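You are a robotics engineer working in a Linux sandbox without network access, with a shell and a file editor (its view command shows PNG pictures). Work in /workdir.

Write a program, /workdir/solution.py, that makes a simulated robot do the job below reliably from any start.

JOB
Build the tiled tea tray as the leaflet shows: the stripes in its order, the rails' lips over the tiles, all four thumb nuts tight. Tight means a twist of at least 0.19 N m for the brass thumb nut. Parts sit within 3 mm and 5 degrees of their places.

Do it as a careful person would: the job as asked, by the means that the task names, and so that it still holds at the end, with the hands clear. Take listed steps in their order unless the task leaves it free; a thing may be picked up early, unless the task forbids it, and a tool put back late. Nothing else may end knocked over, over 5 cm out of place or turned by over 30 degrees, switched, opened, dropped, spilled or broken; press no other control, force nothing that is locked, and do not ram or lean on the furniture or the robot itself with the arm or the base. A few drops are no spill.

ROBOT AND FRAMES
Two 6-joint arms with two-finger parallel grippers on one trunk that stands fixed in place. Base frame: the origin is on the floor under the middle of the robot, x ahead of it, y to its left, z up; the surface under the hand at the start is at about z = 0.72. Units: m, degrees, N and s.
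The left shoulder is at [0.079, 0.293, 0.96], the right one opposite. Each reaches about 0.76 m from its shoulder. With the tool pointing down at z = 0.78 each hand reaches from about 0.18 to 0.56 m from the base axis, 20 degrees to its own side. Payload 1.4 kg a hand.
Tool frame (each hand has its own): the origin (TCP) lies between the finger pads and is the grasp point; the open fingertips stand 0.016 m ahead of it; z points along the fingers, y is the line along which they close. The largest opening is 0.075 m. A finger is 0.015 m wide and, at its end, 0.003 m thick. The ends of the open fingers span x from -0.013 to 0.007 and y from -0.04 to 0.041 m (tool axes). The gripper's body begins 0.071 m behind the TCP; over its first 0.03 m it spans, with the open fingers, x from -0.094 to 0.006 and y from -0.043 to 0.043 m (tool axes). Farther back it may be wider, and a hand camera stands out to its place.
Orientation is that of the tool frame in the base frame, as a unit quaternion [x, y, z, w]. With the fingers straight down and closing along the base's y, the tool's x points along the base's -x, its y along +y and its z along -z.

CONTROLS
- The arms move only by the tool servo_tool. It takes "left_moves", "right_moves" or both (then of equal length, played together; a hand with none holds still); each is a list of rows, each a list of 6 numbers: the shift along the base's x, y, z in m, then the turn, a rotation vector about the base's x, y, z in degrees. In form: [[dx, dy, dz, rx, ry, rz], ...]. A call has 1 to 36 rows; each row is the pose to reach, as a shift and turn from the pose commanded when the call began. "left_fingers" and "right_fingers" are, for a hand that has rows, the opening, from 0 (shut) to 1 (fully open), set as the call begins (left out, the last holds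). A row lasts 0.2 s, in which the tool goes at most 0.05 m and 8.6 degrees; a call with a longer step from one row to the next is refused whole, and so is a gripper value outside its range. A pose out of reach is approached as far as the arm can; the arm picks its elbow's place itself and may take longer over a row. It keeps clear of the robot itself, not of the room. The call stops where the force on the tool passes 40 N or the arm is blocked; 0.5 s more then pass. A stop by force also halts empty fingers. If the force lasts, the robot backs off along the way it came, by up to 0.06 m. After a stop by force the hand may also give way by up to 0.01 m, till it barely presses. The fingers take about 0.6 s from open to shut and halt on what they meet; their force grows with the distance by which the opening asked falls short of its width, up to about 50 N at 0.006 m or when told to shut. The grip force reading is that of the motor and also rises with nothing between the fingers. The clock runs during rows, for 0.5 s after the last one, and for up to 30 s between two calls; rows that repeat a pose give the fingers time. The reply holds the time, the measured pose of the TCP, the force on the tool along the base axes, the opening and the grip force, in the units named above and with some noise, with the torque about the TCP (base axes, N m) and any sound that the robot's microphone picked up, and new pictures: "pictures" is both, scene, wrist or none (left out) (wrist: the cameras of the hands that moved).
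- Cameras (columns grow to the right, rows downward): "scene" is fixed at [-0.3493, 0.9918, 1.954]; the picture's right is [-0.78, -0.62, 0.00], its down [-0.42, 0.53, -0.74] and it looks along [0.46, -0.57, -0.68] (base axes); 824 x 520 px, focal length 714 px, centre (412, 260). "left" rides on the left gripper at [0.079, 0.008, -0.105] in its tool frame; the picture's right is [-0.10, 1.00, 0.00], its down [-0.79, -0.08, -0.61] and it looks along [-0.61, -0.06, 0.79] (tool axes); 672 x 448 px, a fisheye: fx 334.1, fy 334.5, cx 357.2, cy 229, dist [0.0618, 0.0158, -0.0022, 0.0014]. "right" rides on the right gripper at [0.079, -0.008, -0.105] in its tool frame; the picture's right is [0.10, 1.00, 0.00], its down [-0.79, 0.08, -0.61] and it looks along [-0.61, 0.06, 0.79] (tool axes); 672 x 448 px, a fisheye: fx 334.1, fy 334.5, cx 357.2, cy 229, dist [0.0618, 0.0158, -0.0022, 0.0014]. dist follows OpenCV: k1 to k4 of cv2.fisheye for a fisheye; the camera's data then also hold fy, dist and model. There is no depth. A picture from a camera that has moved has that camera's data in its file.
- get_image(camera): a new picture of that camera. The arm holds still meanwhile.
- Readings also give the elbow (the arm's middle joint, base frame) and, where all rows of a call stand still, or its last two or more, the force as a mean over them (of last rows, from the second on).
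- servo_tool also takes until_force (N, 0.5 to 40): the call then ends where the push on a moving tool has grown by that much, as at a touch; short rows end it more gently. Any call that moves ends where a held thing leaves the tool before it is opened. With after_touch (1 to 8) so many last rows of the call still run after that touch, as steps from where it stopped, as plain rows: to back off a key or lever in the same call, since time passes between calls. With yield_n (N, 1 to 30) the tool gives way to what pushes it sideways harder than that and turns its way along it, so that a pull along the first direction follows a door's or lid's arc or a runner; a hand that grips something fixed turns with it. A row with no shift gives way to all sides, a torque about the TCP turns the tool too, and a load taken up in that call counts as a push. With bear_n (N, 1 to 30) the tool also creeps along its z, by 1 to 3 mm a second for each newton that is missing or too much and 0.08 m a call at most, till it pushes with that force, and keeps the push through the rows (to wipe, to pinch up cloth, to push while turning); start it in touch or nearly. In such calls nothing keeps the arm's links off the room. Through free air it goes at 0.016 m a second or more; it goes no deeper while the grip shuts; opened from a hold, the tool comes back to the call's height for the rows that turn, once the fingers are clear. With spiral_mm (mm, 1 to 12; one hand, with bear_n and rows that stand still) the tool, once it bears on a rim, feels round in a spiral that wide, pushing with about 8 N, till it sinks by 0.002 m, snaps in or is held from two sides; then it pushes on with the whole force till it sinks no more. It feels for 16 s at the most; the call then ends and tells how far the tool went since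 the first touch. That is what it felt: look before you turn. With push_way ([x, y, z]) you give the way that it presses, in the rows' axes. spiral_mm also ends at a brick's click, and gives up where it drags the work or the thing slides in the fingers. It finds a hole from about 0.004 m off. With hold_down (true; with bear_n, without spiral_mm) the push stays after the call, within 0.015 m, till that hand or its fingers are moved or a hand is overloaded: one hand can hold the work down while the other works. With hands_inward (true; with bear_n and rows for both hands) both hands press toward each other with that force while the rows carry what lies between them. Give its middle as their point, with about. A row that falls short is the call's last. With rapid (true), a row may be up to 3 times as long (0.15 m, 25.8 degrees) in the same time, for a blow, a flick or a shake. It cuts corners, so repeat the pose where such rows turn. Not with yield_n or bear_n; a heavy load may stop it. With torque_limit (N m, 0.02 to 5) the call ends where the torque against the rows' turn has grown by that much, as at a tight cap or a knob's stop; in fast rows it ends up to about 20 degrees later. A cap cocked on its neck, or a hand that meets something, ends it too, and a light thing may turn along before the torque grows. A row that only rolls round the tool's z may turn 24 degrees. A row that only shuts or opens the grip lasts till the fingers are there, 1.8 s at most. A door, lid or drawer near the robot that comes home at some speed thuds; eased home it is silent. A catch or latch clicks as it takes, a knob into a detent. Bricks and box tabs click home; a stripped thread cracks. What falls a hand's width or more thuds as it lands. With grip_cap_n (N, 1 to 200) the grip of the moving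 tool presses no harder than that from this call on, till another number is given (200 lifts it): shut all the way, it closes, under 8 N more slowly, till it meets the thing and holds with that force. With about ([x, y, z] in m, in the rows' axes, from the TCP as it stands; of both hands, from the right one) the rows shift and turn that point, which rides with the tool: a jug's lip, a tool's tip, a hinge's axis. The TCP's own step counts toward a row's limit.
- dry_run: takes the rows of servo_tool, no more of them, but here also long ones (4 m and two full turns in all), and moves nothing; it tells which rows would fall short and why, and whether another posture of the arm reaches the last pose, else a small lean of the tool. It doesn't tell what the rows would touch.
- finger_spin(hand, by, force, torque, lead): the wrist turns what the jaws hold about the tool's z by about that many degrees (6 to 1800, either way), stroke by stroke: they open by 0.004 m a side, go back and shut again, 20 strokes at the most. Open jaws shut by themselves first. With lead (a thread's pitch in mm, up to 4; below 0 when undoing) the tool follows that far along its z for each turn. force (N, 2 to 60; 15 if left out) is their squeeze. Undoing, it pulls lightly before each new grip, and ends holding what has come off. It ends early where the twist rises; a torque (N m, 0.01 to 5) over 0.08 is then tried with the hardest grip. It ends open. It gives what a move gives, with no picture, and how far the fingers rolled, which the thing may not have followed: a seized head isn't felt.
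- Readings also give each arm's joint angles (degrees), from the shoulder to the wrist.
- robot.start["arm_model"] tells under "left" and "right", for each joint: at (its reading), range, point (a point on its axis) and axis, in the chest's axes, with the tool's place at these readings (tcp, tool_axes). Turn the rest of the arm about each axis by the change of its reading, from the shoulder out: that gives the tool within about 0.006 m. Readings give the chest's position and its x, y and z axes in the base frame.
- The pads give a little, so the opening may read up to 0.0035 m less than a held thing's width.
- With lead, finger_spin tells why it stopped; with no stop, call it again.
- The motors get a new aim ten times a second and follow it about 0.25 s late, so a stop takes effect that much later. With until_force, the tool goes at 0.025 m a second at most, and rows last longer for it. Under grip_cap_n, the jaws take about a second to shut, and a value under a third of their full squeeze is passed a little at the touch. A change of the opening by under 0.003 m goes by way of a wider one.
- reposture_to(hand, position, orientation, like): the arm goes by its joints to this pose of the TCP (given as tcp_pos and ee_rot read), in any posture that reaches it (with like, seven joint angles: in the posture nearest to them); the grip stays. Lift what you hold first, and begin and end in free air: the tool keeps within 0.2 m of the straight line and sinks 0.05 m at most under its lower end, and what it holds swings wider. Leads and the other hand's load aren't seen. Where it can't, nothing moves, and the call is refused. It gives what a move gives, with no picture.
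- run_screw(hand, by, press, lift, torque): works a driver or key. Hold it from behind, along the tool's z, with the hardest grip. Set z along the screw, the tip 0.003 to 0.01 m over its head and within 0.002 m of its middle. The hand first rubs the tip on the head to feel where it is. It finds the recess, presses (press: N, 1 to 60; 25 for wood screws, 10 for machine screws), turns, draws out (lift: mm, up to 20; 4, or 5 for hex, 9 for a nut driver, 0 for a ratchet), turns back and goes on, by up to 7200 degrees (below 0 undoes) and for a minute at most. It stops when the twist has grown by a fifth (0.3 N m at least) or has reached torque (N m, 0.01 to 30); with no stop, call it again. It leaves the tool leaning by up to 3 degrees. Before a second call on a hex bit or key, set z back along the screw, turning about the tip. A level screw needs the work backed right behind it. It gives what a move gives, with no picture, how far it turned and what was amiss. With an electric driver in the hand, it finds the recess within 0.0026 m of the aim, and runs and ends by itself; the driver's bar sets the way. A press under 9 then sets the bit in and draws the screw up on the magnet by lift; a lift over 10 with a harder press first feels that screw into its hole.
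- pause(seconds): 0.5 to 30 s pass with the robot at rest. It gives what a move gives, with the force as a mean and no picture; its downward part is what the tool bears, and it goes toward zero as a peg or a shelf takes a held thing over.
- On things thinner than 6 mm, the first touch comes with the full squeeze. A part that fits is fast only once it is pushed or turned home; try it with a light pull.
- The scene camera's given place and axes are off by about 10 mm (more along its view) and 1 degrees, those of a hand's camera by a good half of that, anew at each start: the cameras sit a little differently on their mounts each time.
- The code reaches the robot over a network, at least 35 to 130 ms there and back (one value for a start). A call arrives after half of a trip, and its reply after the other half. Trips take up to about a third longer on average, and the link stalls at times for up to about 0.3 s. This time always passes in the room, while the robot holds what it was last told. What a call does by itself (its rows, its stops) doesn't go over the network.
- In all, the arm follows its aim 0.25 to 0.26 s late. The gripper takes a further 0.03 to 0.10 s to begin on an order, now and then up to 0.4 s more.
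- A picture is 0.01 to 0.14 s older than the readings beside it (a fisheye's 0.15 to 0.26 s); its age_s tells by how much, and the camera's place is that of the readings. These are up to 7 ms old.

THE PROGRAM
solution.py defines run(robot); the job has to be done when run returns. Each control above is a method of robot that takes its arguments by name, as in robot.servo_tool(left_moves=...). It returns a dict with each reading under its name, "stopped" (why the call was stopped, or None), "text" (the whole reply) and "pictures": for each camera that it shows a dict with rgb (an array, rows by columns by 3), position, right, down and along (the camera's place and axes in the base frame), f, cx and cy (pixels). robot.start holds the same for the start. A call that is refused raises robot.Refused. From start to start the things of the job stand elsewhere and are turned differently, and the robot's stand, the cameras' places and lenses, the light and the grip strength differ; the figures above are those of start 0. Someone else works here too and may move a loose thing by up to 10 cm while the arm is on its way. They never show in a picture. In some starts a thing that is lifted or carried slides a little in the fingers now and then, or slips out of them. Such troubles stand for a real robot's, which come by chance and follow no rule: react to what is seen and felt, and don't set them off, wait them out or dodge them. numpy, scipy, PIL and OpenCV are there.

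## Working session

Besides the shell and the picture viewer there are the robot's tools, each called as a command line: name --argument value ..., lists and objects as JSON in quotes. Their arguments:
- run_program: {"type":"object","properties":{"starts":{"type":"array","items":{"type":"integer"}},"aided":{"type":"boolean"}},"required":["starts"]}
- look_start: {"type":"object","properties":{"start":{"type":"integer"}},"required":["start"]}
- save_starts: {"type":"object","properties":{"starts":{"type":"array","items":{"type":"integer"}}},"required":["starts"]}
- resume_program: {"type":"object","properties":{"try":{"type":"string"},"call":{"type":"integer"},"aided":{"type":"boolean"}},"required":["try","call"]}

Start 0 reads:
t: 0.0
left_tcp_pos: [0.3598, 0.1645, 0.9376]
left_ee_rot: [0.001, 1.0, 0.001, 0.002]
left_force: [-1.2, -0.1, 0.8]
left_moment: [0.03, 0.04, 0.01]
left_finger_gap: 0.0748
left_finger_force: 0.0
left_joint angles: [21.6, 21.9, 0.0, 88.0, 70.0, 90.2, 21.5]
left_elbow: [0.1732, 0.2576, 1.2082]
right_tcp_pos: [0.3487, -0.187, 0.9671]
right_ee_rot: [-0.001, 1.0, -0.001, 0.002]
right_force: [-0.6, -0.4, 0.4]
right_moment: [-0.02, 0.0, -0.01]
right_finger_gap: 0.075
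right_finger_force: 0.0
right_joint angles: [18.8, 17.3, 0.0, 87.4, 75.1, 90.1, 18.7]
right_elbow: [0.1531, -0.2691, 1.2127]
chest position: [-0.0, 0.0, 0.9601]
chest axes: [[1.0, 0.0, 0.0], [0.0, 1.0, 0.0], [0.0, 0.0, 1.0]]
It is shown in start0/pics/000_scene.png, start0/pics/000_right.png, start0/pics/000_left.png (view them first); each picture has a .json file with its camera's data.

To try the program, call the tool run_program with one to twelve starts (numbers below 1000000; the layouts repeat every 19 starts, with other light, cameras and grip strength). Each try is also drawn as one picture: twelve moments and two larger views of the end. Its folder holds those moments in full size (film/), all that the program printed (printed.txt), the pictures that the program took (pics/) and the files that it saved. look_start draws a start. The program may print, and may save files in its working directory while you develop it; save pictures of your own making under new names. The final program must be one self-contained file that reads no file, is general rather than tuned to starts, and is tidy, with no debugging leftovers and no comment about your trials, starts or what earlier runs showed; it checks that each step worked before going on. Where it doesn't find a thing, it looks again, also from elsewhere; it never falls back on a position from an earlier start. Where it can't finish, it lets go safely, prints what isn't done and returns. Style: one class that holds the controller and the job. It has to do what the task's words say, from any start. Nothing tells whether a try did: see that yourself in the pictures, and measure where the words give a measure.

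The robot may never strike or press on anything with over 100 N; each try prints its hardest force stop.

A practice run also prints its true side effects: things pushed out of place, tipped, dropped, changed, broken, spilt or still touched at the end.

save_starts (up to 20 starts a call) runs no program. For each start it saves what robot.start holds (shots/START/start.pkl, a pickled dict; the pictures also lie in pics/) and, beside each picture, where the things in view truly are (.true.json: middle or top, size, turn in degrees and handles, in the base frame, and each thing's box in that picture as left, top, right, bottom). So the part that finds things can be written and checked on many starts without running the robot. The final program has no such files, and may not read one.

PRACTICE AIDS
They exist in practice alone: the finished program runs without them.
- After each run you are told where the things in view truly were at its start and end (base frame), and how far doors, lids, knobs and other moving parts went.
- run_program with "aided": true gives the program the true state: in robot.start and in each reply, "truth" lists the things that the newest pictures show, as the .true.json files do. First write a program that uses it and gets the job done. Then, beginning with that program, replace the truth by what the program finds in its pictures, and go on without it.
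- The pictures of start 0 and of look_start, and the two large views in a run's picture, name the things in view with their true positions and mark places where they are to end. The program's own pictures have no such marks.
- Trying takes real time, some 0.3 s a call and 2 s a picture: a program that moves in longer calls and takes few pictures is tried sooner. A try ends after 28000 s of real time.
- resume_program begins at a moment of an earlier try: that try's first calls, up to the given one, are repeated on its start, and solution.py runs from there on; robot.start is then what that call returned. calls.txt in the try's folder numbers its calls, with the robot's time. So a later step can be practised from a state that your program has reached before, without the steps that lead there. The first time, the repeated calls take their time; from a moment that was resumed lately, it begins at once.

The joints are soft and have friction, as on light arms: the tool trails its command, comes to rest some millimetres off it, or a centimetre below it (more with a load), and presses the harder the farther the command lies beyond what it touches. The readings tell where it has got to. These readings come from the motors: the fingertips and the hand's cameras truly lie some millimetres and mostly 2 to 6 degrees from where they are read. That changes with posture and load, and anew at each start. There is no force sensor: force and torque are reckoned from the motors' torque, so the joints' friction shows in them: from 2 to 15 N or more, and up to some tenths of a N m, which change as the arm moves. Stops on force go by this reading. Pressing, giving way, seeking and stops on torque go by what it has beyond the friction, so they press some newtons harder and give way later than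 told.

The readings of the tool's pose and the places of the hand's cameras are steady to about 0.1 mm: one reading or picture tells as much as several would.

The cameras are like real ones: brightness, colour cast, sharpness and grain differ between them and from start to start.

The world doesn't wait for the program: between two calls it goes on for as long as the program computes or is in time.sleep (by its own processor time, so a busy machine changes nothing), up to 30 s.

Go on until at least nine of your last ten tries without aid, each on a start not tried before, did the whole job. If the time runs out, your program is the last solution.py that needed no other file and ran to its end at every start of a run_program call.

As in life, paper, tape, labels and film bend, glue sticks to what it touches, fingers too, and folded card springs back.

```bash
cd /workdir; ls -laR . | head -50; nproc; free -g
```

```text
.:
total 16
drwxr-xr-x  4 agent agent 4096 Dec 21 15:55 .
drwxr-xr-x 22 root  root  4096 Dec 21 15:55 ..
drwxr-xr-x  2 agent agent 4096 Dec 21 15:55 pics
drwxr-xr-x  3 agent agent 4096 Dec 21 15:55 start0

./pics:
total 8
drwxr-xr-x 2 agent agent 4096 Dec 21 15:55 .
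drwxr-xr-x 4 agent agent 4096 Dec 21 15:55 ..

./start0:
total 12
drwxr-xr-x 3 agent agent 4096 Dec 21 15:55 .
drwxr-xr-x 4 agent agent 4096 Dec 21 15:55 ..
drwxr-xr-x 2 agent agent 4096 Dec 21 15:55 pics

./start0/pics:
total 1336
drwxr-xr-x 2 agent agent   4096 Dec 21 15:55 .
drwxr-xr-x 3 agent agent   4096 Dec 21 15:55 ..
-rw-r--r-- 1 agent agent    273 Jan  1  1970 000_left.json
-rw-r--r-- 1 agent agent 380590 Jan  1  1970 000_left.png
-rw-r--r-- 1 agent agent    274 Jan  1  1970 000_right.json
-rw-r--r-- 1 agent agent 390360 Jan  1  1970 000_right.png
-rw-r--r-- 1 agent agent    197 Jan  1  1970 000_scene.json
-rw-r--r-- 1 agent agent 571896 Jan  1  1970 000_scene.png
2
               total        used        free      shared  buff/cache   available
Mem:               3           0           3           0           0           3
Swap:              0           0           0
```

View /workdir/start0/pics/000_scene.png

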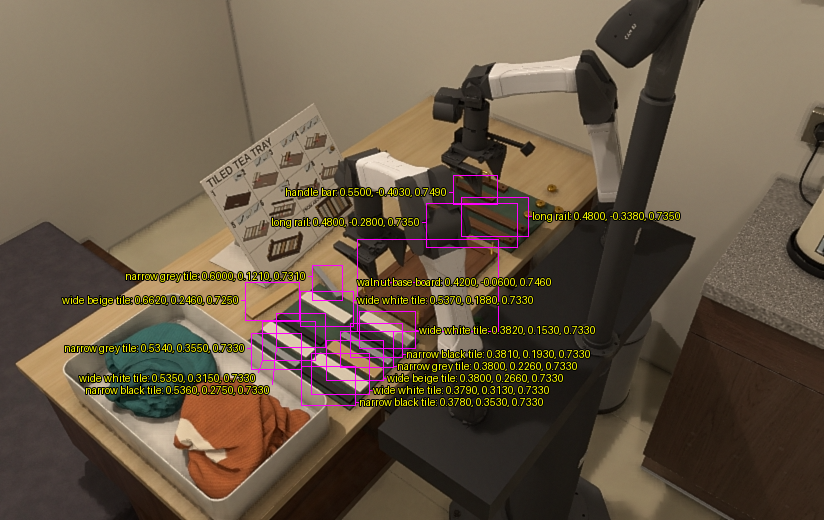

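View /workdir/start0/pics/000_right.png

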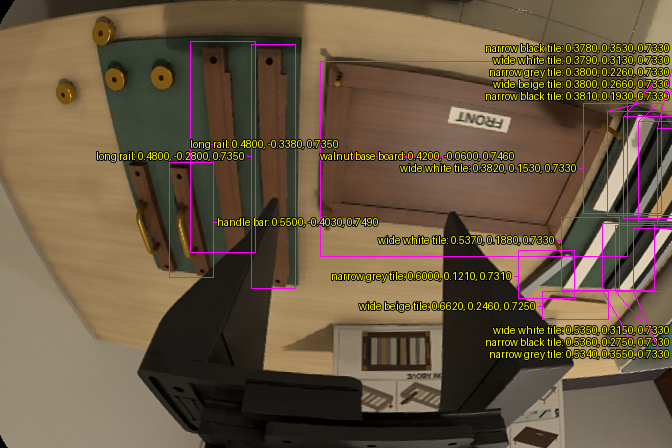

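View /workdir/start0/pics/000_left.png

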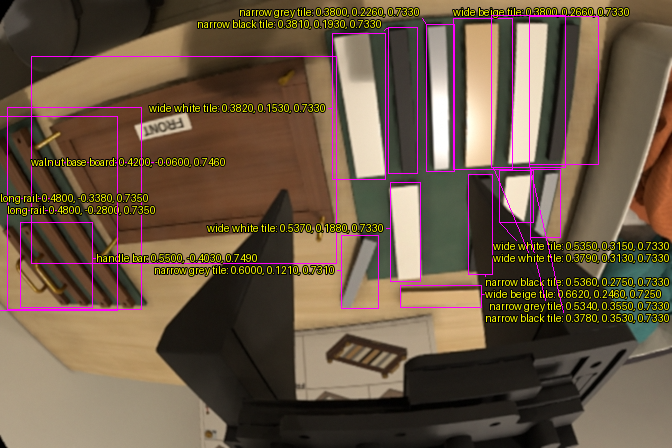

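save_starts --starts '[0,1,2,3,4,5,6,7,8,9,10,11,12,13,14,15,16,17,18]'

```text
shots/0: start.pkl, pics/000_scene.true.json, pics/000_right.true.json, pics/000_left.true.json
shots/1: start.pkl, pics/000_scene.true.json, pics/000_right.true.json, pics/000_left.true.json
shots/2: start.pkl, pics/000_scene.true.json, pics/000_right.true.json, pics/000_left.true.json
shots/3: start.pkl, pics/000_scene.true.json, pics/000_right.true.json, pics/000_left.true.json
shots/4: start.pkl, pics/000_scene.true.json, pics/000_right.true.json, pics/000_left.true.json
shots/5: start.pkl, pics/000_scene.true.json, pics/000_right.true.json, pics/000_left.true.json
shots/6: start.pkl, pics/000_scene.true.json, pics/000_right.true.json, pics/000_left.true.json
shots/7: start.pkl, pics/000_scene.true.json, pics/000_right.true.json, pics/000_left.true.json
shots/8: start.pkl, pics/000_scene.true.json, pics/000_right.true.json, pics/000_left.true.json
shots/9: start.pkl, pics/000_scene.true.json, pics/000_right.true.json, pics/000_left.true.json
shots/10: start.pkl, pics/000_scene.true.json, pics/000_right.true.json, pics/000_left.true.json
shots/11: start.pkl, pics/000_scene.true.json, pics/000_right.true.json, pics/000_left.true.json
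shots/12: start.pkl, pics/000_scene.true.json, pics/000_right.true.json, pics/000_left.true.json
shots/13: start.pkl, pics/000_scene.true.json, pics/000_right.true.json, pics/000_left.true.json
shots/14: start.pkl, pics/000_scene.true.json, pics/000_right.true.json, pics/000_left.true.json
shots/15: start.pkl, pics/000_scene.true.json, pics/000_right.true.json, pics/000_left.true.json
shots/16: start.pkl, pics/000_scene.true.json, pics/000_right.true.json, pics/000_left.true.json
shots/17: start.pkl, pics/000_scene.true.json, pics/000_right.true.json, pics/000_left.true.json
shots/18: start.pkl, pics/000_scene.true.json, pics/000_right.true.json, pics/000_left.true.json
```

```bash
cd /workdir; cat start0/pics/*.json; python3 -V; python3 -c "import cv2, scipy, numpy; print(cv2.__version__, scipy.__version__, numpy.__version__)"; pip list 2>/dev/null
```

```text
{"position": [0.2811, 0.172, 1.0415], "right": [0.0989, 0.9951, 0.0017], "down": [0.7849, -0.079, 0.6146], "along": [0.6117, -0.0595, -0.7889], "f": 334.1, "cx": 357.2, "cy": 229.0, "fy": 334.5, "dist": [0.0618, 0.0158, -0.0022, 0.0014], "model": "fisheye", "age_s": 0.231}{"position": [0.2697, -0.1951, 1.0715], "right": [-0.0993, 0.9951, -0.0026], "down": [0.7846, 0.0799, 0.6149], "along": [0.6121, 0.059, -0.7886], "f": 334.1, "cx": 357.2, "cy": 229.0, "fy": 334.5, "dist": [0.0618, 0.0158, -0.0022, 0.0014], "model": "fisheye", "age_s": 0.17}{"position": [-0.3493, 0.9918, 1.954], "right": [-0.782, -0.6232, 0.0], "down": [-0.4224, 0.5301, -0.7353], "along": [0.4582, -0.575, -0.6778], "f": 714.3, "cx": 412.0, "cy": 260.0, "age_s": 0.108}Python 3.13.15
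4.12.0 1.16.1 2.3.5
```

```bash
cd /workdir; ls -la shots/0 shots/0/pics; for c in scene right left; do echo $c; cat shots/0/pics/000_$c.true.json; echo; done; python3 -c "
import pickle
d=pickle.load(open('shots/0/start.pkl','rb'))
for k,v in d.items():
    if k=='pictures':
        for c,p in v.items(): print(c,{a:(b if a!='rgb' else b.shape) for a,b in p.items()})
    else: print(k,repr(v))
"
```

```text
shots/0:
total 3040
drwxr-xr-x  3 agent agent    4096 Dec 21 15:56 .
drwxr-xr-x 21 agent agent    4096 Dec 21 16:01 ..
drwxr-xr-x  2 agent agent    4096 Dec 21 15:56 pics
-rw-r--r--  1 agent agent 3096613 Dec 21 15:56 start.pkl

shots/0/pics:
total 1316
drwxr-xr-x 2 agent agent   4096 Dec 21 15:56 .
drwxr-xr-x 3 agent agent   4096 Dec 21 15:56 ..
-rw-r--r-- 1 agent agent    273 Jan  1  1970 000_left.json
-rw-r--r-- 1 agent agent 365715 Jan  1  1970 000_left.png
-rw-r--r-- 1 agent agent   2795 Jan  1  1970 000_left.true.json
-rw-r--r-- 1 agent agent    274 Jan  1  1970 000_right.json
-rw-r--r-- 1 agent agent 374497 Jan  1  1970 000_right.png
-rw-r--r-- 1 agent agent   2804 Jan  1  1970 000_right.true.json
-rw-r--r-- 1 agent agent    197 Jan  1  1970 000_scene.json
-rw-r--r-- 1 agent agent 568421 Jan  1  1970 000_scene.png
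-rw-r--r-- 1 agent agent   2807 Jan  1  1970 000_scene.true.json
scene
{"time_s": 0.0, "things": [{"name": "walnut base board", "centre": [0.42, -0.06, 0.746], "size": [0.33, 0.188, 0.052], "yaw": -90.0, "tilt": 0, "foot_top_z": [0.72, 0.772], "box": [357, 239, 498, 331]}, {"name": "wide white tile", "centre": [0.537, 0.188, 0.733], "size": [0.03, 0.14, 0.01], "yaw": -89.0, "tilt": 0, "foot_top_z": [0.728, 0.738], "box": [300, 291, 353, 326]}, {"name": "narrow grey tile", "centre": [0.6, 0.121, 0.731], "size": [0.016, 0.14, 0.01], "yaw": -112.0, "tilt": 10, "foot_top_z": [0.72, 0.742], "box": [312, 265, 342, 300]}, {"name": "wide white tile", "centre": [0.535, 0.315, 0.733], "size": [0.03, 0.14, 0.01], "yaw": -89.0, "tilt": 0, "foot_top_z": [0.728, 0.738], "box": [262, 321, 315, 360]}, {"name": "narrow black tile", "centre": [0.536, 0.275, 0.733], "size": [0.016, 0.14, 0.01], "yaw": -89.0, "tilt": 0, "foot_top_z": [0.728, 0.738], "box": [276, 313, 325, 347]}, {"name": "wide beige tile", "centre": [0.662, 0.246, 0.725], "size": [0.03, 0.14, 0.01], "yaw": -5.0, "tilt": 0, "foot_top_z": [0.72, 0.73], "box": [245, 282, 299, 320]}, {"name": "narrow black tile", "centre": [0.381, 0.193, 0.733], "size": [0.016, 0.14, 0.01], "yaw": -89.0, "tilt": 0, "foot_top_z": [0.728, 0.738], "box": [350, 323, 402, 357]}, {"name": "wide white tile", "centre": [0.382, 0.153, 0.733], "size": [0.03, 0.14, 0.01], "yaw": -89.0, "tilt": 0, "foot_top_z": [0.728, 0.738], "box": [359, 311, 415, 348]}, {"name": "narrow grey tile", "centre": [0.534, 0.355, 0.733], "size": [0.016, 0.14, 0.01], "yaw": -89.0, "tilt": 0, "foot_top_z": [0.728, 0.738], "box": [251, 333, 301, 369]}, {"name": "wide beige tile", "centre": [0.38, 0.266, 0.733], "size": [0.03, 0.14, 0.01], "yaw": -89.0, "tilt": 0, "foot_top_z": [0.728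, 0.738], "box": [326, 340, 383, 380]}, {"name": "narrow grey tile", "centre": [0.38, 0.226, 0.733], "size": [0.016, 0.14, 0.01], "yaw": -89.0, "tilt": 0, "foot_top_z": [0.728, 0.738], "box": [340, 331, 393, 367]}, {"name": "wide white tile", "centre": [0.379, 0.313, 0.733], "size": [0.03, 0.14, 0.01], "yaw": -89.0, "tilt": 0, "foot_top_z": [0.728, 0.738], "box": [311, 353, 369, 394]}, {"name": "narrow black tile", "centre": [0.378, 0.353, 0.733], "size": [0.016, 0.14, 0.01], "yaw": -89.0, "tilt": 0, "foot_top_z": [0.728, 0.738], "box": [301, 366, 355, 405]}, {"name": "long rail", "centre": [0.48, -0.28, 0.735], "size": [0.33, 0.028, 0.014], "yaw": 0.0, "tilt": 0, "foot_top_z": [0.728, 0.742], "box": [426, 203, 517, 247]}, {"name": "handle bar", "centre": [0.55, -0.403, 0.749], "size": [0.023, 0.188, 0.041], "yaw": -90.0, "tilt": 0, "foot_top_z": [0.728, 0.769], "box": [453, 175, 497, 204]}, {"name": "long rail", "centre": [0.48, -0.338, 0.735], "size": [0.33, 0.028, 0.014], "yaw": 0.0, "tilt": 0, "foot_top_z": [0.728, 0.742], "box": [461, 197, 528, 236]}]}
right
{"time_s": 0.0, "things": [{"name": "walnut base board", "centre": [0.42, -0.06, 0.746], "size": [0.33, 0.188, 0.052], "yaw": -90.0, "tilt": 0, "foot_top_z": [0.72, 0.772], "box": [320, 61, 627, 256]}, {"name": "wide white tile", "centre": [0.537, 0.188, 0.733], "size": [0.03, 0.14, 0.01], "yaw": -89.0, "tilt": 0, "foot_top_z": [0.728, 0.738], "box": [561, 217, 619, 290]}, {"name": "narrow grey tile", "centre": [0.6, 0.121, 0.731], "size": [0.016, 0.14, 0.01], "yaw": -112.0, "tilt": 10, "foot_top_z": [0.72, 0.742], "box": [518, 250, 574, 298]}, {"name": "wide white tile", "centre": [0.535, 0.315, 0.733], "size": [0.03, 0.14, 0.01], "yaw": -89.0, "tilt": 0, "foot_top_z": [0.728, 0.738], "box": [615, 225, 672, 291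]}, {"name": "narrow black tile", "centre": [0.536, 0.275, 0.733], "size": [0.016, 0.14, 0.01], "yaw": -89.0, "tilt": 0, "foot_top_z": [0.728, 0.738], "box": [602, 223, 654, 290]}, {"name": "wide beige tile", "centre": [0.662, 0.246, 0.725], "size": [0.03, 0.14, 0.01], "yaw": -5.0, "tilt": 0, "foot_top_z": [0.72, 0.73], "box": [542, 291, 608, 319]}, {"name": "narrow black tile", "centre": [0.381, 0.193, 0.733], "size": [0.016, 0.14, 0.01], "yaw": -89.0, "tilt": 0, "foot_top_z": [0.728, 0.738], "box": [607, 111, 678, 215]}, {"name": "wide white tile", "centre": [0.382, 0.153, 0.733], "size": [0.03, 0.14, 0.01], "yaw": -89.0, "tilt": 0, "foot_top_z": [0.728, 0.738], "box": [583, 103, 661, 213]}, {"name": "narrow grey tile", "centre": [0.534, 0.355, 0.733], "size": [0.016, 0.14, 0.01], "yaw": -89.0, "tilt": 0, "foot_top_z": [0.728, 0.738], "box": [633, 228, 683, 291]}, {"name": "wide beige tile", "centre": [0.38, 0.266, 0.733], "size": [0.03, 0.14, 0.01], "yaw": -89.0, "tilt": 0, "foot_top_z": [0.728, 0.738], "box": [638, 121, 711, 221]}, {"name": "narrow grey tile", "centre": [0.38, 0.226, 0.733], "size": [0.016, 0.14, 0.01], "yaw": -89.0, "tilt": 0, "foot_top_z": [0.728, 0.738], "box": [623, 116, 692, 218]}, {"name": "wide white tile", "centre": [0.379, 0.313, 0.733], "size": [0.03, 0.14, 0.01], "yaw": -89.0, "tilt": 0, "foot_top_z": [0.728, 0.738], "box": [657, 128, 728, 223]}, {"name": "narrow black tile", "centre": [0.378, 0.353, 0.733], "size": [0.016, 0.14, 0.01], "yaw": -89.0, "tilt": 0, "foot_top_z": [0.728, 0.738], "box": [675, 134, 739, 224]}, {"name": "long rail", "centre": [0.48, -0.28, 0.735], "size": [0.33, 0.028, 0.014], "yaw": 0.0, "tilt": 0, "foot_top_z": [0.728, 0.742], "box": [251, 44, 295, 288]}, {"name": "handle bar", "centre": [0.55, -0.403, 0.749], "size":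 [0.023, 0.188, 0.041], "yaw": -90.0, "tilt": 0, "foot_top_z": [0.728, 0.769], "box": [169, 162, 213, 277]}, {"name": "long rail", "centre": [0.48, -0.338, 0.735], "size": [0.33, 0.028, 0.014], "yaw": 0.0, "tilt": 0, "foot_top_z": [0.728, 0.742], "box": [190, 41, 255, 252]}]}
left
{"time_s": 0.0, "things": [{"name": "walnut base board", "centre": [0.42, -0.06, 0.746], "size": [0.33, 0.188, 0.052], "yaw": -90.0, "tilt": 0, "foot_top_z": [0.72, 0.772], "box": [31, 56, 336, 263]}, {"name": "wide white tile", "centre": [0.537, 0.188, 0.733], "size": [0.03, 0.14, 0.01], "yaw": -89.0, "tilt": 0, "foot_top_z": [0.728, 0.738], "box": [390, 182, 420, 281]}, {"name": "narrow grey tile", "centre": [0.6, 0.121, 0.731], "size": [0.016, 0.14, 0.01], "yaw": -112.0, "tilt": 10, "foot_top_z": [0.72, 0.742], "box": [341, 235, 378, 308]}, {"name": "wide white tile", "centre": [0.535, 0.315, 0.733], "size": [0.03, 0.14, 0.01], "yaw": -89.0, "tilt": 0, "foot_top_z": [0.728, 0.738], "box": [499, 170, 533, 222]}, {"name": "narrow black tile", "centre": [0.536, 0.275, 0.733], "size": [0.016, 0.14, 0.01], "yaw": -89.0, "tilt": 0, "foot_top_z": [0.728, 0.738], "box": [468, 174, 492, 274]}, {"name": "wide beige tile", "centre": [0.662, 0.246, 0.725], "size": [0.03, 0.14, 0.01], "yaw": -5.0, "tilt": 0, "foot_top_z": [0.72, 0.73], "box": [400, 285, 481, 307]}, {"name": "narrow black tile", "centre": [0.381, 0.193, 0.733], "size": [0.016, 0.14, 0.01], "yaw": -89.0, "tilt": 0, "foot_top_z": [0.728, 0.738], "box": [388, 27, 417, 173]}, {"name": "wide white tile", "centre": [0.382, 0.153, 0.733], "size": [0.03, 0.14, 0.01], "yaw": -89.0, "tilt": 0, "foot_top_z": [0.728, 0.738], "box": [332, 33, 385, 179]}, {"name": "narrow grey tile", "centre": [0.534, 0.355, 0.733], "size": [0.016, 0.14, 0.01], "yaw":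 -89.0, "tilt": 0, "foot_top_z": [0.728, 0.738], "box": [530, 169, 560, 237]}, {"name": "wide beige tile", "centre": [0.38, 0.266, 0.733], "size": [0.03, 0.14, 0.01], "yaw": -89.0, "tilt": 0, "foot_top_z": [0.728, 0.738], "box": [453, 18, 512, 169]}, {"name": "narrow grey tile", "centre": [0.38, 0.226, 0.733], "size": [0.016, 0.14, 0.01], "yaw": -89.0, "tilt": 0, "foot_top_z": [0.728, 0.738], "box": [426, 24, 454, 171]}, {"name": "wide white tile", "centre": [0.379, 0.313, 0.733], "size": [0.03, 0.14, 0.01], "yaw": -89.0, "tilt": 0, "foot_top_z": [0.728, 0.738], "box": [491, 15, 565, 167]}, {"name": "narrow black tile", "centre": [0.378, 0.353, 0.733], "size": [0.016, 0.14, 0.01], "yaw": -89.0, "tilt": 0, "foot_top_z": [0.728, 0.738], "box": [529, 16, 598, 164]}, {"name": "long rail", "centre": [0.48, -0.28, 0.735], "size": [0.33, 0.028, 0.014], "yaw": 0.0, "tilt": 0, "foot_top_z": [0.728, 0.742], "box": [7, 107, 141, 309]}, {"name": "handle bar", "centre": [0.55, -0.403, 0.749], "size": [0.023, 0.188, 0.041], "yaw": -90.0, "tilt": 0, "foot_top_z": [0.728, 0.769], "box": [20, 222, 92, 307]}, {"name": "long rail", "centre": [0.48, -0.338, 0.735], "size": [0.33, 0.028, 0.014], "yaw": 0.0, "tilt": 0, "foot_top_z": [0.728, 0.742], "box": [-12, 116, 117, 310]}]}
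stopped None
text 't: 0.0\nleft_tcp_pos: [0.3598, 0.1645, 0.9376]\nleft_ee_rot: [0.001, 1.0, 0.001, 0.002]\nleft_force: [-1.2, -0.1, 0.8]\nleft_moment: [0.03, 0.04, 0.01]\nleft_finger_gap: 0.0748\nleft_finger_force: 0.0\nleft_joint angles: [21.6, 21.9, 0.0, 88.0, 70.0, 90.2, 21.5]\nleft_elbow: [0.1732, 0.2576, 1.2082]\nright_tcp_pos: [0.3487, -0.187, 0.9671]\nright_ee_rot: [-0.001, 1.0, -0.001, 0.002]\nright_force: [-0.6, -0.4, 0.4]\nright_moment: [-0.02, 0.0, -0.01]\nright_finger_gap: 0.075\nright_finger_force: 0.0\nright_joint angles: [18.8, 17.3, 0.0, 87.4, 75.1, 90.1, 18.7]\nright_elbow: [0.1531, -0.2691, 1.2127]\nchest position: [-0.0, 0.0, 0.9601]\nchest axes: [[1.0, 0.0, 0.0], [0.0, 1.0, 0.0], [0.0, 0.0, 1.0]]'
t 0.0
left_tcp_pos [0.3598, 0.1645, 0.9376]
left_ee_rot [0.001, 1.0, 0.001, 0.002]
left_force [-1.2, -0.1, 0.8]
left_moment [0.03, 0.04, 0.01]
left_finger_gap 0.0748
left_finger_force 0.0
left_joint angles [21.6, 21.9, 0.0, 88.0, 70.0, 90.2, 21.5]
left_elbow [0.1732, 0.2576, 1.2082]
right_tcp_pos [0.3487, -0.187, 0.9671]
right_ee_rot [-0.001, 1.0, -0.001, 0.002]
right_force [-0.6, -0.4, 0.4]
right_moment [-0.02, 0.0, -0.01]
right_finger_gap 0.075
right_finger_force 0.0
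right_joint angles [18.8, 17.3, 0.0, 87.4, 75.1, 90.1, 18.7]
right_elbow [0.1531, -0.2691, 1.2127]
chest position [-0.0, 0.0, 0.9601]
chest axes [[1.0, 0.0, 0.0], [0.0, 1.0, 0.0], [0.0, 0.0, 1.0]]
scene {'position': array([-0.3493,  0.9918,  1.954 ]), 'right': array([-0.782 , -0.6232,  0.    ]), 'down': array([-0.4224,  0.5301, -0.7353]), 'along': array([ 0.4582, -0.575 , -0.6778]), 'f': 714.3, 'cx': 412.0, 'cy': 260.0, 'age_s': 0.108, 'rgb': (520, 824, 3)}
right {'position': array([ 0.2697, -0.1951,  1.0715]), 'right': array([-0.0993,  0.9951, -0.0026]), 'down': array([0.7846, 0.0799, 0.6149]), 'along': array([ 0.6121,  0.059 , -0.7886]), 'f': 334.1, 'cx': 357.2, 'cy': 229.0, 'fy': 334.5, 'dist': array([ 0.0618,  0.0158, -0.0022,  0.0014]), 'model': 'fisheye', 'age_s': 0.17, 'rgb': (448, 672, 3)}
left {'position': array([0.2811, 0.172 , 1.0415]), 'right': array([0.0989, 0.9951, 0.0017]), 'down': array([ 0.7849, -0.079 ,  0.6146]), 'along': array([ 0.6117, -0.0595, -0.7889]), 'f': 334.1, 'cx': 357.2, 'cy': 229.0, 'fy': 334.5, 'dist': array([ 0.0618,  0.0158, -0.0022,  0.0014]), 'model': 'fisheye', 'age_s': 0.231, 'rgb': (448, 672, 3)}
arm_model {'left': {'at': [21.62, 21.89, 0.0, 88.03, 69.98, 90.19, 21.49], 'range': [[-148.0, 173.0], [-88.0, 118.0], [0.0, 0.0], [2.0, 175.0], [-88.0, 88.0], [2.0, 178.0], [-118.0, 118.0]], 'point': [[0.06, 0.3, -0.0409], [0.0786, 0.2926, 0.0], [0.0786, 0.2926, 0.0], [0.1701, 0.2563, 0.245], [0.4032, 0.1639, 0.2179], [0.4401, 0.1494, 0.144], [0.4035, 0.164, 0.1086]], 'axis': [[0.0, 0.0, -1.0], [0.3684, 0.9297, 0.0], [0.0, 0.0, 0.0], [0.3684, 0.9297, 0.0], [0.3684, 0.9297, 0.0], [0.9297, -0.3684, 0.0018], [-0.0029, -0.0025, 1.0]], 'slides': [False, False, False, False, False, False, False], 'tcp': [0.3598, 0.1644, -0.0225], 'tool_axes': [[-1.0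, 0.0022, -0.0029], [0.0022, 1.0, 0.0025], [0.0029, 0.0025, -1.0]]}, 'right': {'at': [18.83, 17.3, 0.0, 87.42, 75.11, 90.12, 18.75], 'range': [[-148.0, 173.0], [-88.0, 118.0], [0.0, 0.0], [2.0, 175.0], [-88.0, 88.0], [2.0, 178.0], [-118.0, 118.0]], 'point': [[0.06, -0.3, -0.0409], [0.0789, -0.2935, 0.0], [0.0789, -0.2935, 0.0], [0.1532, -0.2682, 0.2521], [0.3919, -0.1868, 0.2479], [0.4295, -0.174, 0.174], [0.3923, -0.1868, 0.1386]], 'axis': [[0.0, 0.0, 1.0], [-0.3228, 0.9465, 0.0], [0.0, 0.0, 0.0], [-0.3228, 0.9465, 0.0], [-0.3228, 0.9465, 0.0], [-0.9465, -0.3228, -0.0031], [0.0036, -0.0011, -1.0]], 'slides': [False, False, False, False, False, False, False], 'tcp': [0.3488, -0.187, 0.0074], 'tool_axes': [[-1.0, -0.0014, -0.0036], [-0.0014, 1.0, -0.0011], [0.0036, -0.0011, -1.0]]}}
```

```bash
cd /workdir; mkdir -p w; cat > w/mont.py <<'E'
import cv2, numpy as np, sys
def mont(ims, cols, s=1.0):
    ims=[cv2.resize(i,None,fx=s,fy=s,interpolation=cv2.INTER_AREA if s<1 else cv2.INTER_CUBIC) for i in ims]
    h=max(i.shape[0] for i in ims); w=max(i.shape[1] for i in ims)
    rows=(len(ims)+cols-1)//cols
    o=np.zeros((rows*h,cols*w,3),np.uint8)
    for k,i in enumerate(ims):
        o[k//cols*h:k//cols*h+i.shape[0],k%cols*w:k%cols*w+i.shape[1]]=i
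    return o
E
python3 -c "
import sys; sys.path.insert(0,'w')
from mont import *
a=cv2.imread('shots/0/pics/000_scene.png')
cv2.imwrite('w/a.png',cv2.resize(a[90:420,180:620],None,fx=3.5,fy=3.5,interpolation=cv2.INTER_CUBIC))
cv2.imwrite('w/b.png',cv2.resize(cv2.imread('shots/0/pics/000_right.png'),None,fx=2.2,fy=2.2,interpolation=cv2.INTER_CUBIC))
"
```

```text
(no output)
```

View /workdir/w/a.png

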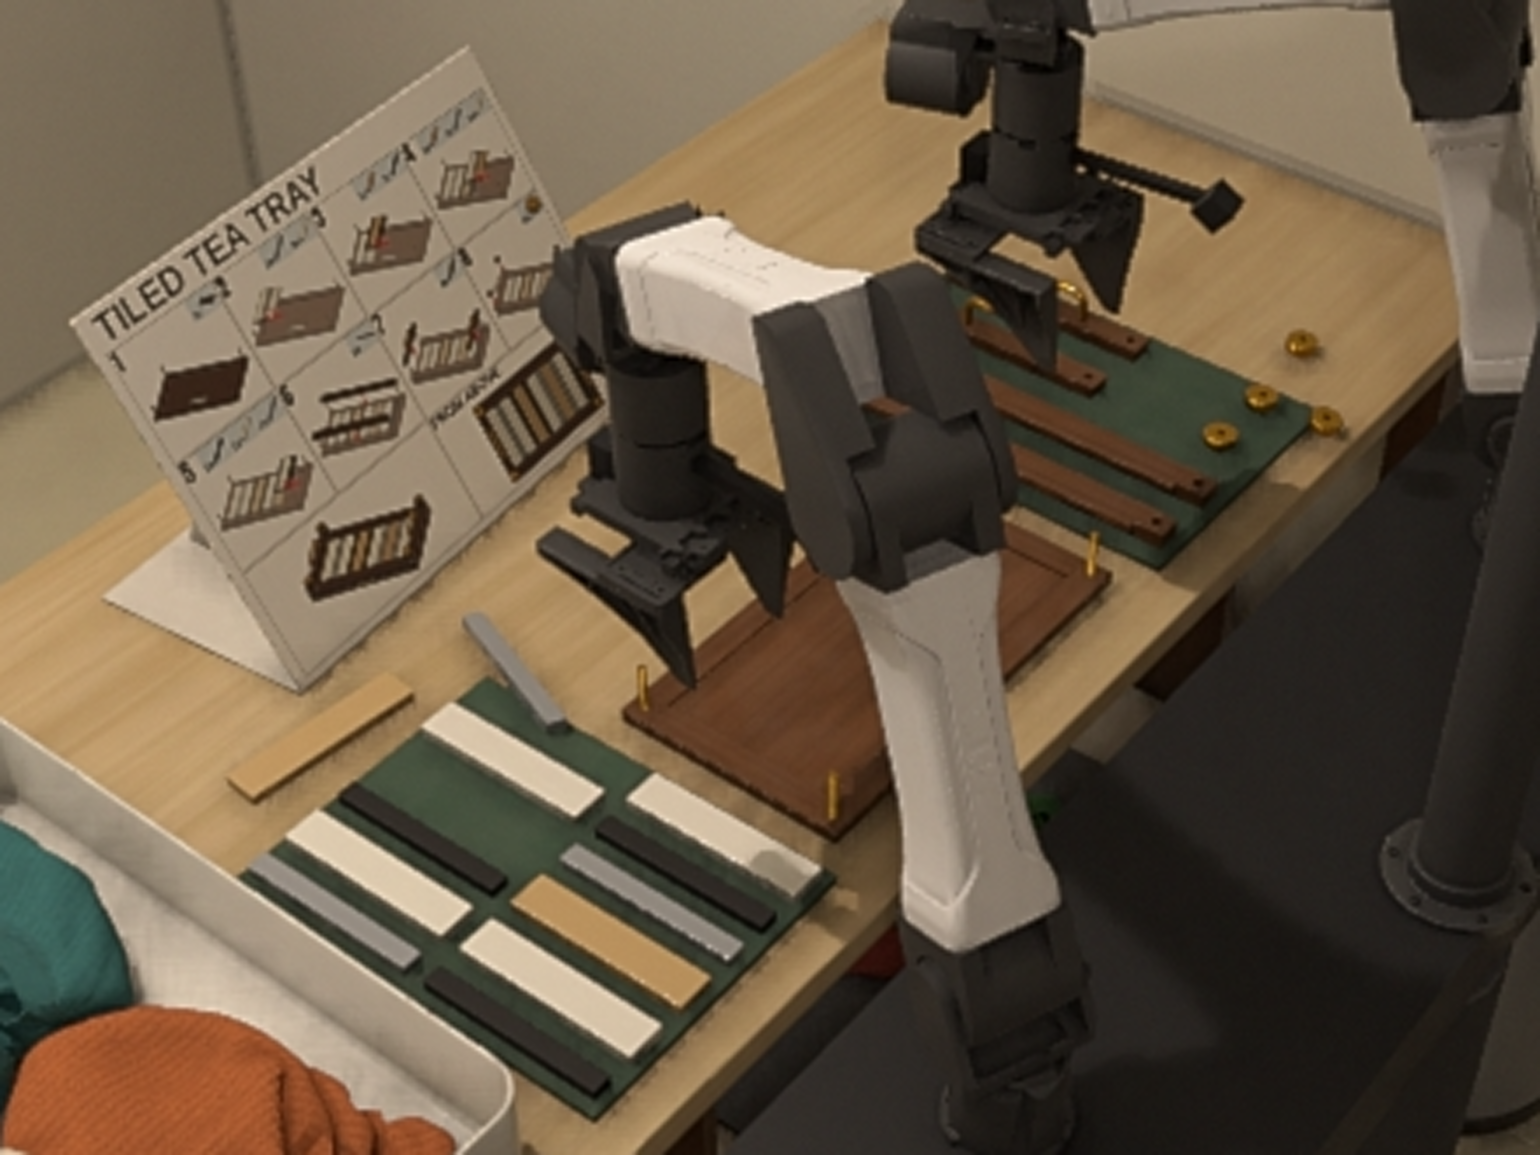

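View /workdir/w/b.png

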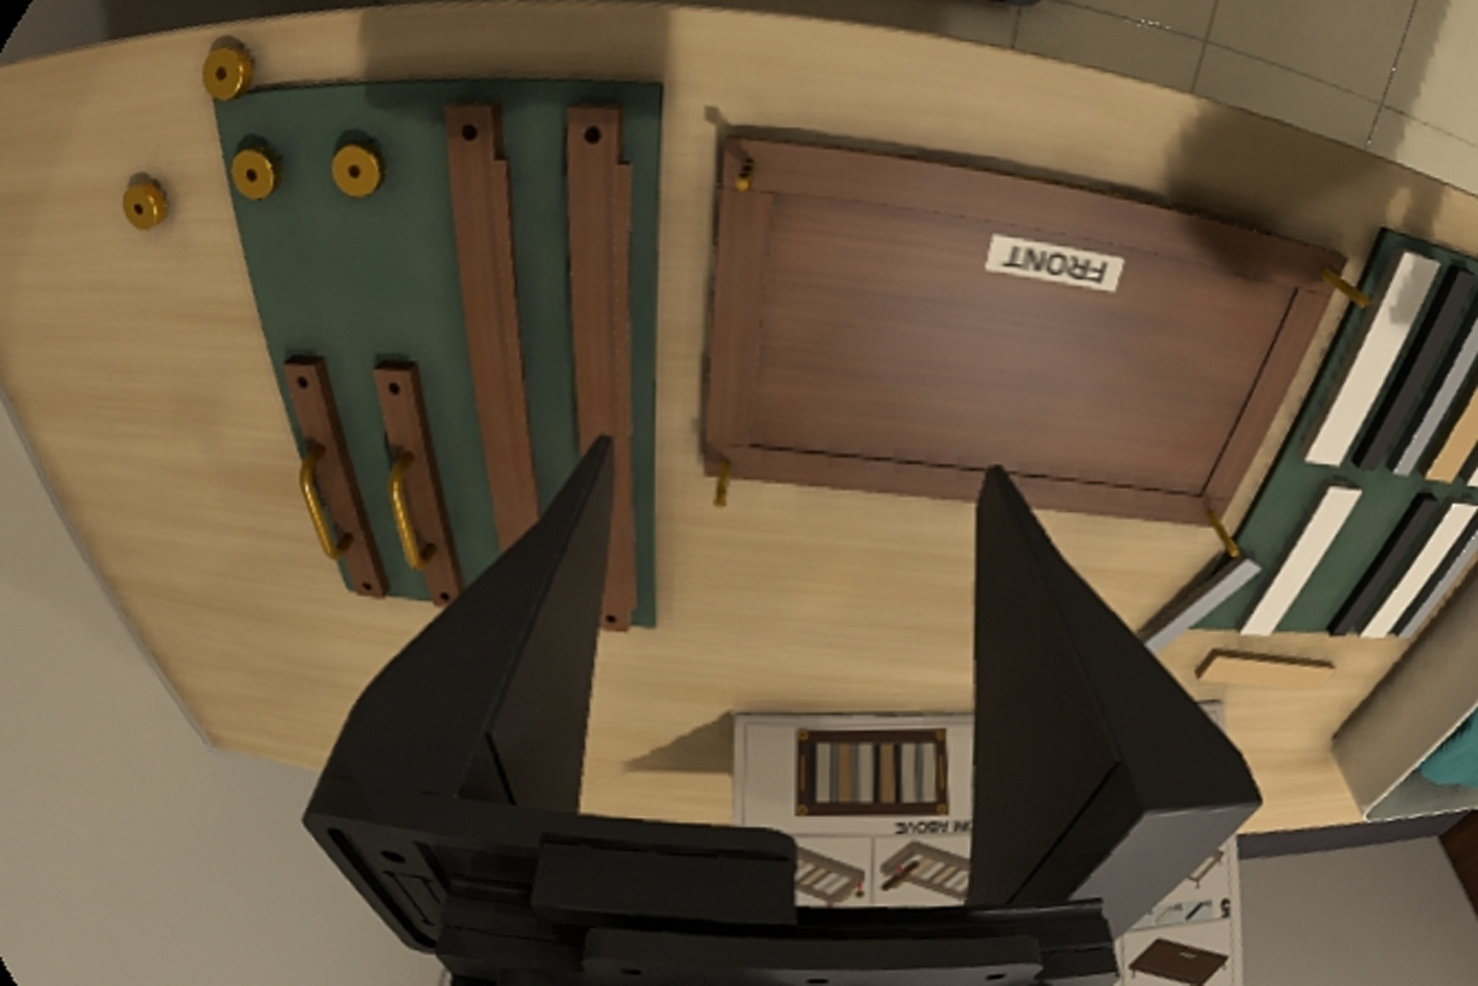

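```bash
cd /workdir; python3 -c "
import sys; sys.path.insert(0,'w')
from mont import *
for k,r in enumerate([range(0,6),range(6,12),range(12,19)]):
    cv2.imwrite(f'w/m{k}.png',mont([cv2.imread(f'shots/{i}/pics/000_scene.png') for i in r],2))
"; python3 -c "
import json
for i in range(19):
    th={}
    for c in ['scene','left','right']:
        for t in json.load(open(f'shots/{i}/pics/000_{c}.true.json'))['things']:
            th[(t['name'],tuple(t['centre']))]=t
    print('---',i)
    for k,t in sorted(th.items()):
        print('  ',t['name'],t['centre'],t['size'],t['yaw'],t['tilt'],t['foot_top_z'])
" > w/layouts.txt; head -120 w/layouts.txt
```

```text
--- 0
   handle bar [0.55, -0.403, 0.749] [0.023, 0.188, 0.041] -90.0 0 [0.728, 0.769]
   long rail [0.48, -0.338, 0.735] [0.33, 0.028, 0.014] 0.0 0 [0.728, 0.742]
   long rail [0.48, -0.28, 0.735] [0.33, 0.028, 0.014] 0.0 0 [0.728, 0.742]
   narrow black tile [0.378, 0.353, 0.733] [0.016, 0.14, 0.01] -89.0 0 [0.728, 0.738]
   narrow black tile [0.381, 0.193, 0.733] [0.016, 0.14, 0.01] -89.0 0 [0.728, 0.738]
   narrow black tile [0.536, 0.275, 0.733] [0.016, 0.14, 0.01] -89.0 0 [0.728, 0.738]
   narrow grey tile [0.38, 0.226, 0.733] [0.016, 0.14, 0.01] -89.0 0 [0.728, 0.738]
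   narrow grey tile [0.534, 0.355, 0.733] [0.016, 0.14, 0.01] -89.0 0 [0.728, 0.738]
   narrow grey tile [0.6, 0.121, 0.731] [0.016, 0.14, 0.01] -112.0 10 [0.72, 0.742]
   walnut base board [0.42, -0.06, 0.746] [0.33, 0.188, 0.052] -90.0 0 [0.72, 0.772]
   wide beige tile [0.38, 0.266, 0.733] [0.03, 0.14, 0.01] -89.0 0 [0.728, 0.738]
   wide beige tile [0.662, 0.246, 0.725] [0.03, 0.14, 0.01] -5.0 0 [0.72, 0.73]
   wide white tile [0.379, 0.313, 0.733] [0.03, 0.14, 0.01] -89.0 0 [0.728, 0.738]
   wide white tile [0.382, 0.153, 0.733] [0.03, 0.14, 0.01] -89.0 0 [0.728, 0.738]
   wide white tile [0.535, 0.315, 0.733] [0.03, 0.14, 0.01] -89.0 0 [0.728, 0.738]
   wide white tile [0.537, 0.188, 0.733] [0.03, 0.14, 0.01] -89.0 0 [0.728, 0.738]
--- 1
   handle bar [0.21, -0.709, 0.749] [0.023, 0.188, 0.041] -135.0 0 [0.728, 0.769]
   long rail [0.207, -0.614, 0.735] [0.33, 0.028, 0.014] -45.0 0 [0.728, 0.742]
   long rail [0.248, -0.573, 0.735] [0.33, 0.028, 0.014] -45.0 0 [0.728, 0.742]
   narrow black tile [0.517, -0.165, 0.733] [0.016, 0.14, 0.01] -135.0 0 [0.728, 0.738]
   narrow black tile [0.63, -0.052, 0.733] [0.016, 0.14, 0.01] -135.0 0 [0.728, 0.738]
   narrow black tile [0.684, -0.219, 0.733] [0.016, 0.14, 0.01] -135.0 0 [0.728, 0.738]
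   narrow grey tile [0.538, -0.383, 0.725] [0.016, 0.14, 0.01] 148.0 0 [0.72, 0.73]
   narrow grey tile [0.54, -0.142, 0.733] [0.016, 0.14, 0.01] -135.0 0 [0.728, 0.738]
   narrow grey tile [0.74, -0.162, 0.733] [0.016, 0.14, 0.01] -135.0 0 [0.728, 0.738]
   walnut base board [0.361, -0.375, 0.746] [0.33, 0.188, 0.052] -135.0 0 [0.72, 0.772]
   wide beige tile [0.568, -0.113, 0.733] [0.03, 0.14, 0.01] -135.0 0 [0.728, 0.738]
   wide beige tile [0.655, -0.247, 0.733] [0.03, 0.14, 0.01] -135.0 0 [0.728, 0.738]
   wide white tile [0.488, -0.193, 0.733] [0.03, 0.14, 0.01] -135.0 0 [0.728, 0.738]
   wide white tile [0.601, -0.08, 0.733] [0.03, 0.14, 0.01] -135.0 0 [0.728, 0.738]
   wide white tile [0.615, -0.389, 0.731] [0.03, 0.14, 0.01] 139.0 5 [0.72, 0.742]
   wide white tile [0.712, -0.19, 0.733] [0.03, 0.14, 0.01] -135.0 0 [0.728, 0.738]
--- 2
   handle bar [0.55, -0.303, 0.749] [0.023, 0.188, 0.041] -90.0 0 [0.728, 0.769]
   long rail [0.48, -0.238, 0.735] [0.33, 0.028, 0.014] 0.0 0 [0.728, 0.742]
   long rail [0.48, -0.18, 0.735] [0.33, 0.028, 0.014] 0.0 0 [0.728, 0.742]
   narrow black tile [0.367, 0.466, 0.733] [0.016, 0.14, 0.01] 90.0 0 [0.728, 0.738]
   narrow black tile [0.382, 0.299, 0.733] [0.016, 0.14, 0.01] -90.0 0 [0.728, 0.738]
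   narrow black tile [0.538, 0.379, 0.733] [0.016, 0.14, 0.01] -90.0 0 [0.728, 0.738]
   narrow grey tile [0.382, 0.332, 0.733] [0.016, 0.14, 0.01] -90.0 0 [0.728, 0.738]
   narrow grey tile [0.538, 0.252, 0.733] [0.016, 0.14, 0.01] -90.0 0 [0.728, 0.738]
   narrow grey tile [0.538, 0.459, 0.733] [0.016, 0.14, 0.01] -90.0 0 [0.728, 0.738]
   walnut base board [0.424, 0.046, 0.746] [0.33, 0.188, 0.052] -87.0 0 [0.72, 0.772]
   wide beige tile [0.382, 0.372, 0.733] [0.03, 0.14, 0.01] -90.0 0 [0.728, 0.738]
   wide beige tile [0.614, 0.097, 0.725] [0.03, 0.14, 0.01] -78.0 0 [0.72, 0.73]
   wide white tile [0.382, 0.259, 0.733] [0.03, 0.14, 0.01] -90.0 0 [0.728, 0.738]
   wide white tile [0.382, 0.419, 0.733] [0.03, 0.14, 0.01] -90.0 0 [0.728, 0.738]
   wide white tile [0.538, 0.419, 0.733] [0.03, 0.14, 0.01] -90.0 0 [0.728, 0.738]
   wide white tile [0.597, 0.324, 0.733] [0.03, 0.14, 0.01] -81.0 0 [0.728, 0.738]
--- 3
   handle bar [0.55, -0.303, 0.749] [0.023, 0.188, 0.041] -90.0 0 [0.728, 0.769]
   long rail [0.48, -0.238, 0.735] [0.33, 0.028, 0.014] 0.0 0 [0.728, 0.742]
   long rail [0.48, -0.18, 0.735] [0.33, 0.028, 0.014] 0.0 0 [0.728, 0.742]
   narrow black tile [0.382, 0.299, 0.733] [0.016, 0.14, 0.01] -90.0 0 [0.728, 0.738]
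   narrow black tile [0.382, 0.459, 0.733] [0.016, 0.14, 0.01] -90.0 0 [0.728, 0.738]
   narrow black tile [0.538, 0.379, 0.733] [0.016, 0.14, 0.01] -90.0 0 [0.728, 0.738]
   narrow grey tile [0.538, 0.459, 0.733] [0.016, 0.14, 0.01] -90.0 0 [0.728, 0.738]
   narrow grey tile [0.602, 0.161, 0.725] [0.016, 0.14, 0.01] 139.0 0 [0.72, 0.73]
   narrow grey tile [0.656, 0.317, 0.725] [0.016, 0.14, 0.01] -170.0 0 [0.72, 0.73]
   walnut base board [0.43, 0.045, 0.746] [0.33, 0.188, 0.052] -88.0 0 [0.72, 0.772]
   wide beige tile [0.382, 0.372, 0.733] [0.03, 0.14, 0.01] -90.0 0 [0.728, 0.738]
   wide beige tile [0.538, 0.339, 0.733] [0.03, 0.14, 0.01] -90.0 0 [0.728, 0.738]
   wide white tile [0.382, 0.259, 0.733] [0.03, 0.14, 0.01] -90.0 0 [0.728, 0.738]
   wide white tile [0.382, 0.419, 0.733] [0.03, 0.14, 0.01] -90.0 0 [0.728, 0.738]
   wide white tile [0.538, 0.292, 0.733] [0.03, 0.14, 0.01] -90.0 0 [0.728, 0.738]
   wide white tile [0.538, 0.419, 0.733] [0.03, 0.14, 0.01] -90.0 0 [0.728, 0.738]
--- 4
   handle bar [0.5, -0.303, 0.749] [0.023, 0.188, 0.041] -90.0 0 [0.728, 0.769]
   long rail [0.43, -0.238, 0.735] [0.33, 0.028, 0.014] 0.0 0 [0.728, 0.742]
   long rail [0.43, -0.18, 0.735] [0.33, 0.028, 0.014] 0.0 0 [0.728, 0.742]
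   narrow black tile [0.243, 0.113, 0.725] [0.016, 0.14, 0.01] 172.0 0 [0.72, 0.73]
   narrow black tile [0.325, 0.457, 0.733] [0.016, 0.14, 0.01] -89.0 0 [0.728, 0.738]
   narrow black tile [0.483, 0.38, 0.733] [0.016, 0.14, 0.01] -89.0 0 [0.728, 0.738]
   narrow grey tile [0.328, 0.33, 0.733] [0.016, 0.14, 0.01] -89.0 0 [0.728, 0.738]
   narrow grey tile [0.481, 0.46, 0.733] [0.016, 0.14, 0.01] -89.0 0 [0.728, 0.738]
   narrow grey tile [0.537, 0.271, 0.733] [0.016, 0.14, 0.01] -93.0 0 [0.728, 0.738]
   walnut base board [0.37, 0.04, 0.746] [0.33, 0.188, 0.052] -90.0 0 [0.72, 0.772]
   wide beige tile [0.327, 0.37, 0.733] [0.03, 0.14, 0.01] -89.0 0 [0.728, 0.738]
   wide beige tile [0.484, 0.34, 0.733] [0.03, 0.14, 0.01] -89.0 0 [0.728, 0.738]
   wide white tile [0.326, 0.417, 0.733] [0.03, 0.14, 0.01] -89.0 0 [0.728, 0.738]
   wide white tile [0.33, 0.257, 0.733] [0.03, 0.14, 0.01] -89.0 0 [0.728, 0.738]
   wide white tile [0.482, 0.42, 0.733] [0.03, 0.14, 0.01] -89.0 0 [0.728, 0.738]
   wide white tile [0.55, 0.138, 0.725] [0.03, 0.14, 0.01] 159.0 0 [0.72, 0.73]
--- 5
   handle bar [0.6, -0.253, 0.749] [0.023, 0.188, 0.041] -90.0 0 [0.728, 0.769]
   long rail [0.53, -0.188, 0.735] [0.33, 0.028, 0.014] 0.0 0 [0.728, 0.742]
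   long rail [0.53, -0.13, 0.735] [0.33, 0.028, 0.014] 0.0 0 [0.728, 0.742]
   narrow black tile [0.424, 0.508, 0.733] [0.016, 0.14, 0.01] -89.0 0 [0.728, 0.738]
   narrow black tile [0.426, 0.348, 0.733] [0.016, 0.14, 0.01] -89.0 0 [0.728, 0.738]
   narrow black tile [0.722, 0.234, 0.725] [0.016, 0.14, 0.01] 19.0 0 [0.72, 0.73]
   narrow grey tile [0.426, 0.381, 0.733] [0.016, 0.14, 0.01] -89.0 0 [0.728, 0.738]
   narrow grey tile [0.58, 0.509, 0.733] [0.016, 0.14, 0.01] -89.0 0 [0.728, 0.738]
   narrow grey tile [0.582, 0.302, 0.733] [0.016, 0.14, 0.01] -89.0 0 [0.728, 0.738]
   walnut base board [0.461, 0.087, 0.746] [0.33, 0.188, 0.052] -94.0 0 [0.72, 0.772]
   wide beige tile [0.425, 0.421, 0.733] [0.03, 0.14, 0.01] -89.0 0 [0.728, 0.738]
   wide beige tile [0.582, 0.389, 0.733] [0.03, 0.14, 0.01] -89.0 0 [0.728, 0.738]
   wide white tile [0.425, 0.468, 0.733] [0.03, 0.14, 0.01] -89.0 0 [0.728, 0.738]
   wide white tile [0.426, 0.308, 0.733] [0.03, 0.14, 0.01] -89.0 0 [0.728, 0.738]
   wide white tile [0.581, 0.469, 0.733] [0.03, 0.14, 0.01] -89.0 0 [0.728, 0.738]
   wide white tile [0.582, 0.342, 0.733] [0.03, 0.14, 0.01] -89.0 0 [0.728, 0.738]
--- 6
   handle bar [0.5, -0.353, 0.749] [0.023, 0.188, 0.041] -90.0 0 [0.728, 0.769]
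   long rail [0.43, -0.288, 0.735] [0.33, 0.028, 0.014] 0.0 0 [0.728, 0.742]
   long rail [0.43, -0.23, 0.735] [0.33, 0.028, 0.014] 0.0 0 [0.728, 0.742]
   narrow black tile [0.332, 0.409, 0.733] [0.016, 0.14, 0.01] -90.0 0 [0.728, 0.738]
   narrow black tile [0.488, 0.329, 0.733] [0.016, 0.14, 0.01] -90.0 0 [0.728, 0.738]
   narrow black tile [0.546, 0.107, 0.725] [0.016, 0.14, 0.01] 139.0 0 [0.72, 0.73]
   narrow grey tile [0.332, 0.282, 0.733] [0.016, 0.14, 0.01] -90.0 0 [0.728, 0.738]
   narrow grey tile [0.488, 0.202, 0.733] [0.016, 0.14, 0.01] -90.0 0 [0.728, 0.738]
   narrow grey tile [0.488, 0.409, 0.733] [0.016, 0.14, 0.01] -90.0 0 [0.728, 0.738]
   walnut base board [0.37, -0.01, 0.746] [0.33, 0.188, 0.052] -90.0 0 [0.72, 0.772]
   wide beige tile [0.332, 0.322, 0.733] [0.03, 0.14, 0.01] -90.0 0 [0.728, 0.738]
   wide beige tile [0.488, 0.289, 0.733] [0.03, 0.14, 0.01] -90.0 0 [0.728, 0.738]
   wide white tile [0.332, 0.209, 0.733] [0.03, 0.14, 0.01] -90.0 0 [0.728, 0.738]
   wide white tile [0.332, 0.369, 0.733] [0.03, 0.14, 0.01] -90.0 0 [0.728, 0.738]
   wide white tile [0.488, 0.242, 0.733] [0.03, 0.14, 0.01] -90.0 0 [0.728, 0.738]
   wide white tile [0.488, 0.369, 0.733] [0.03, 0.14, 0.01] -90.0 0 [0.728, 0.738]
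--- 7
```

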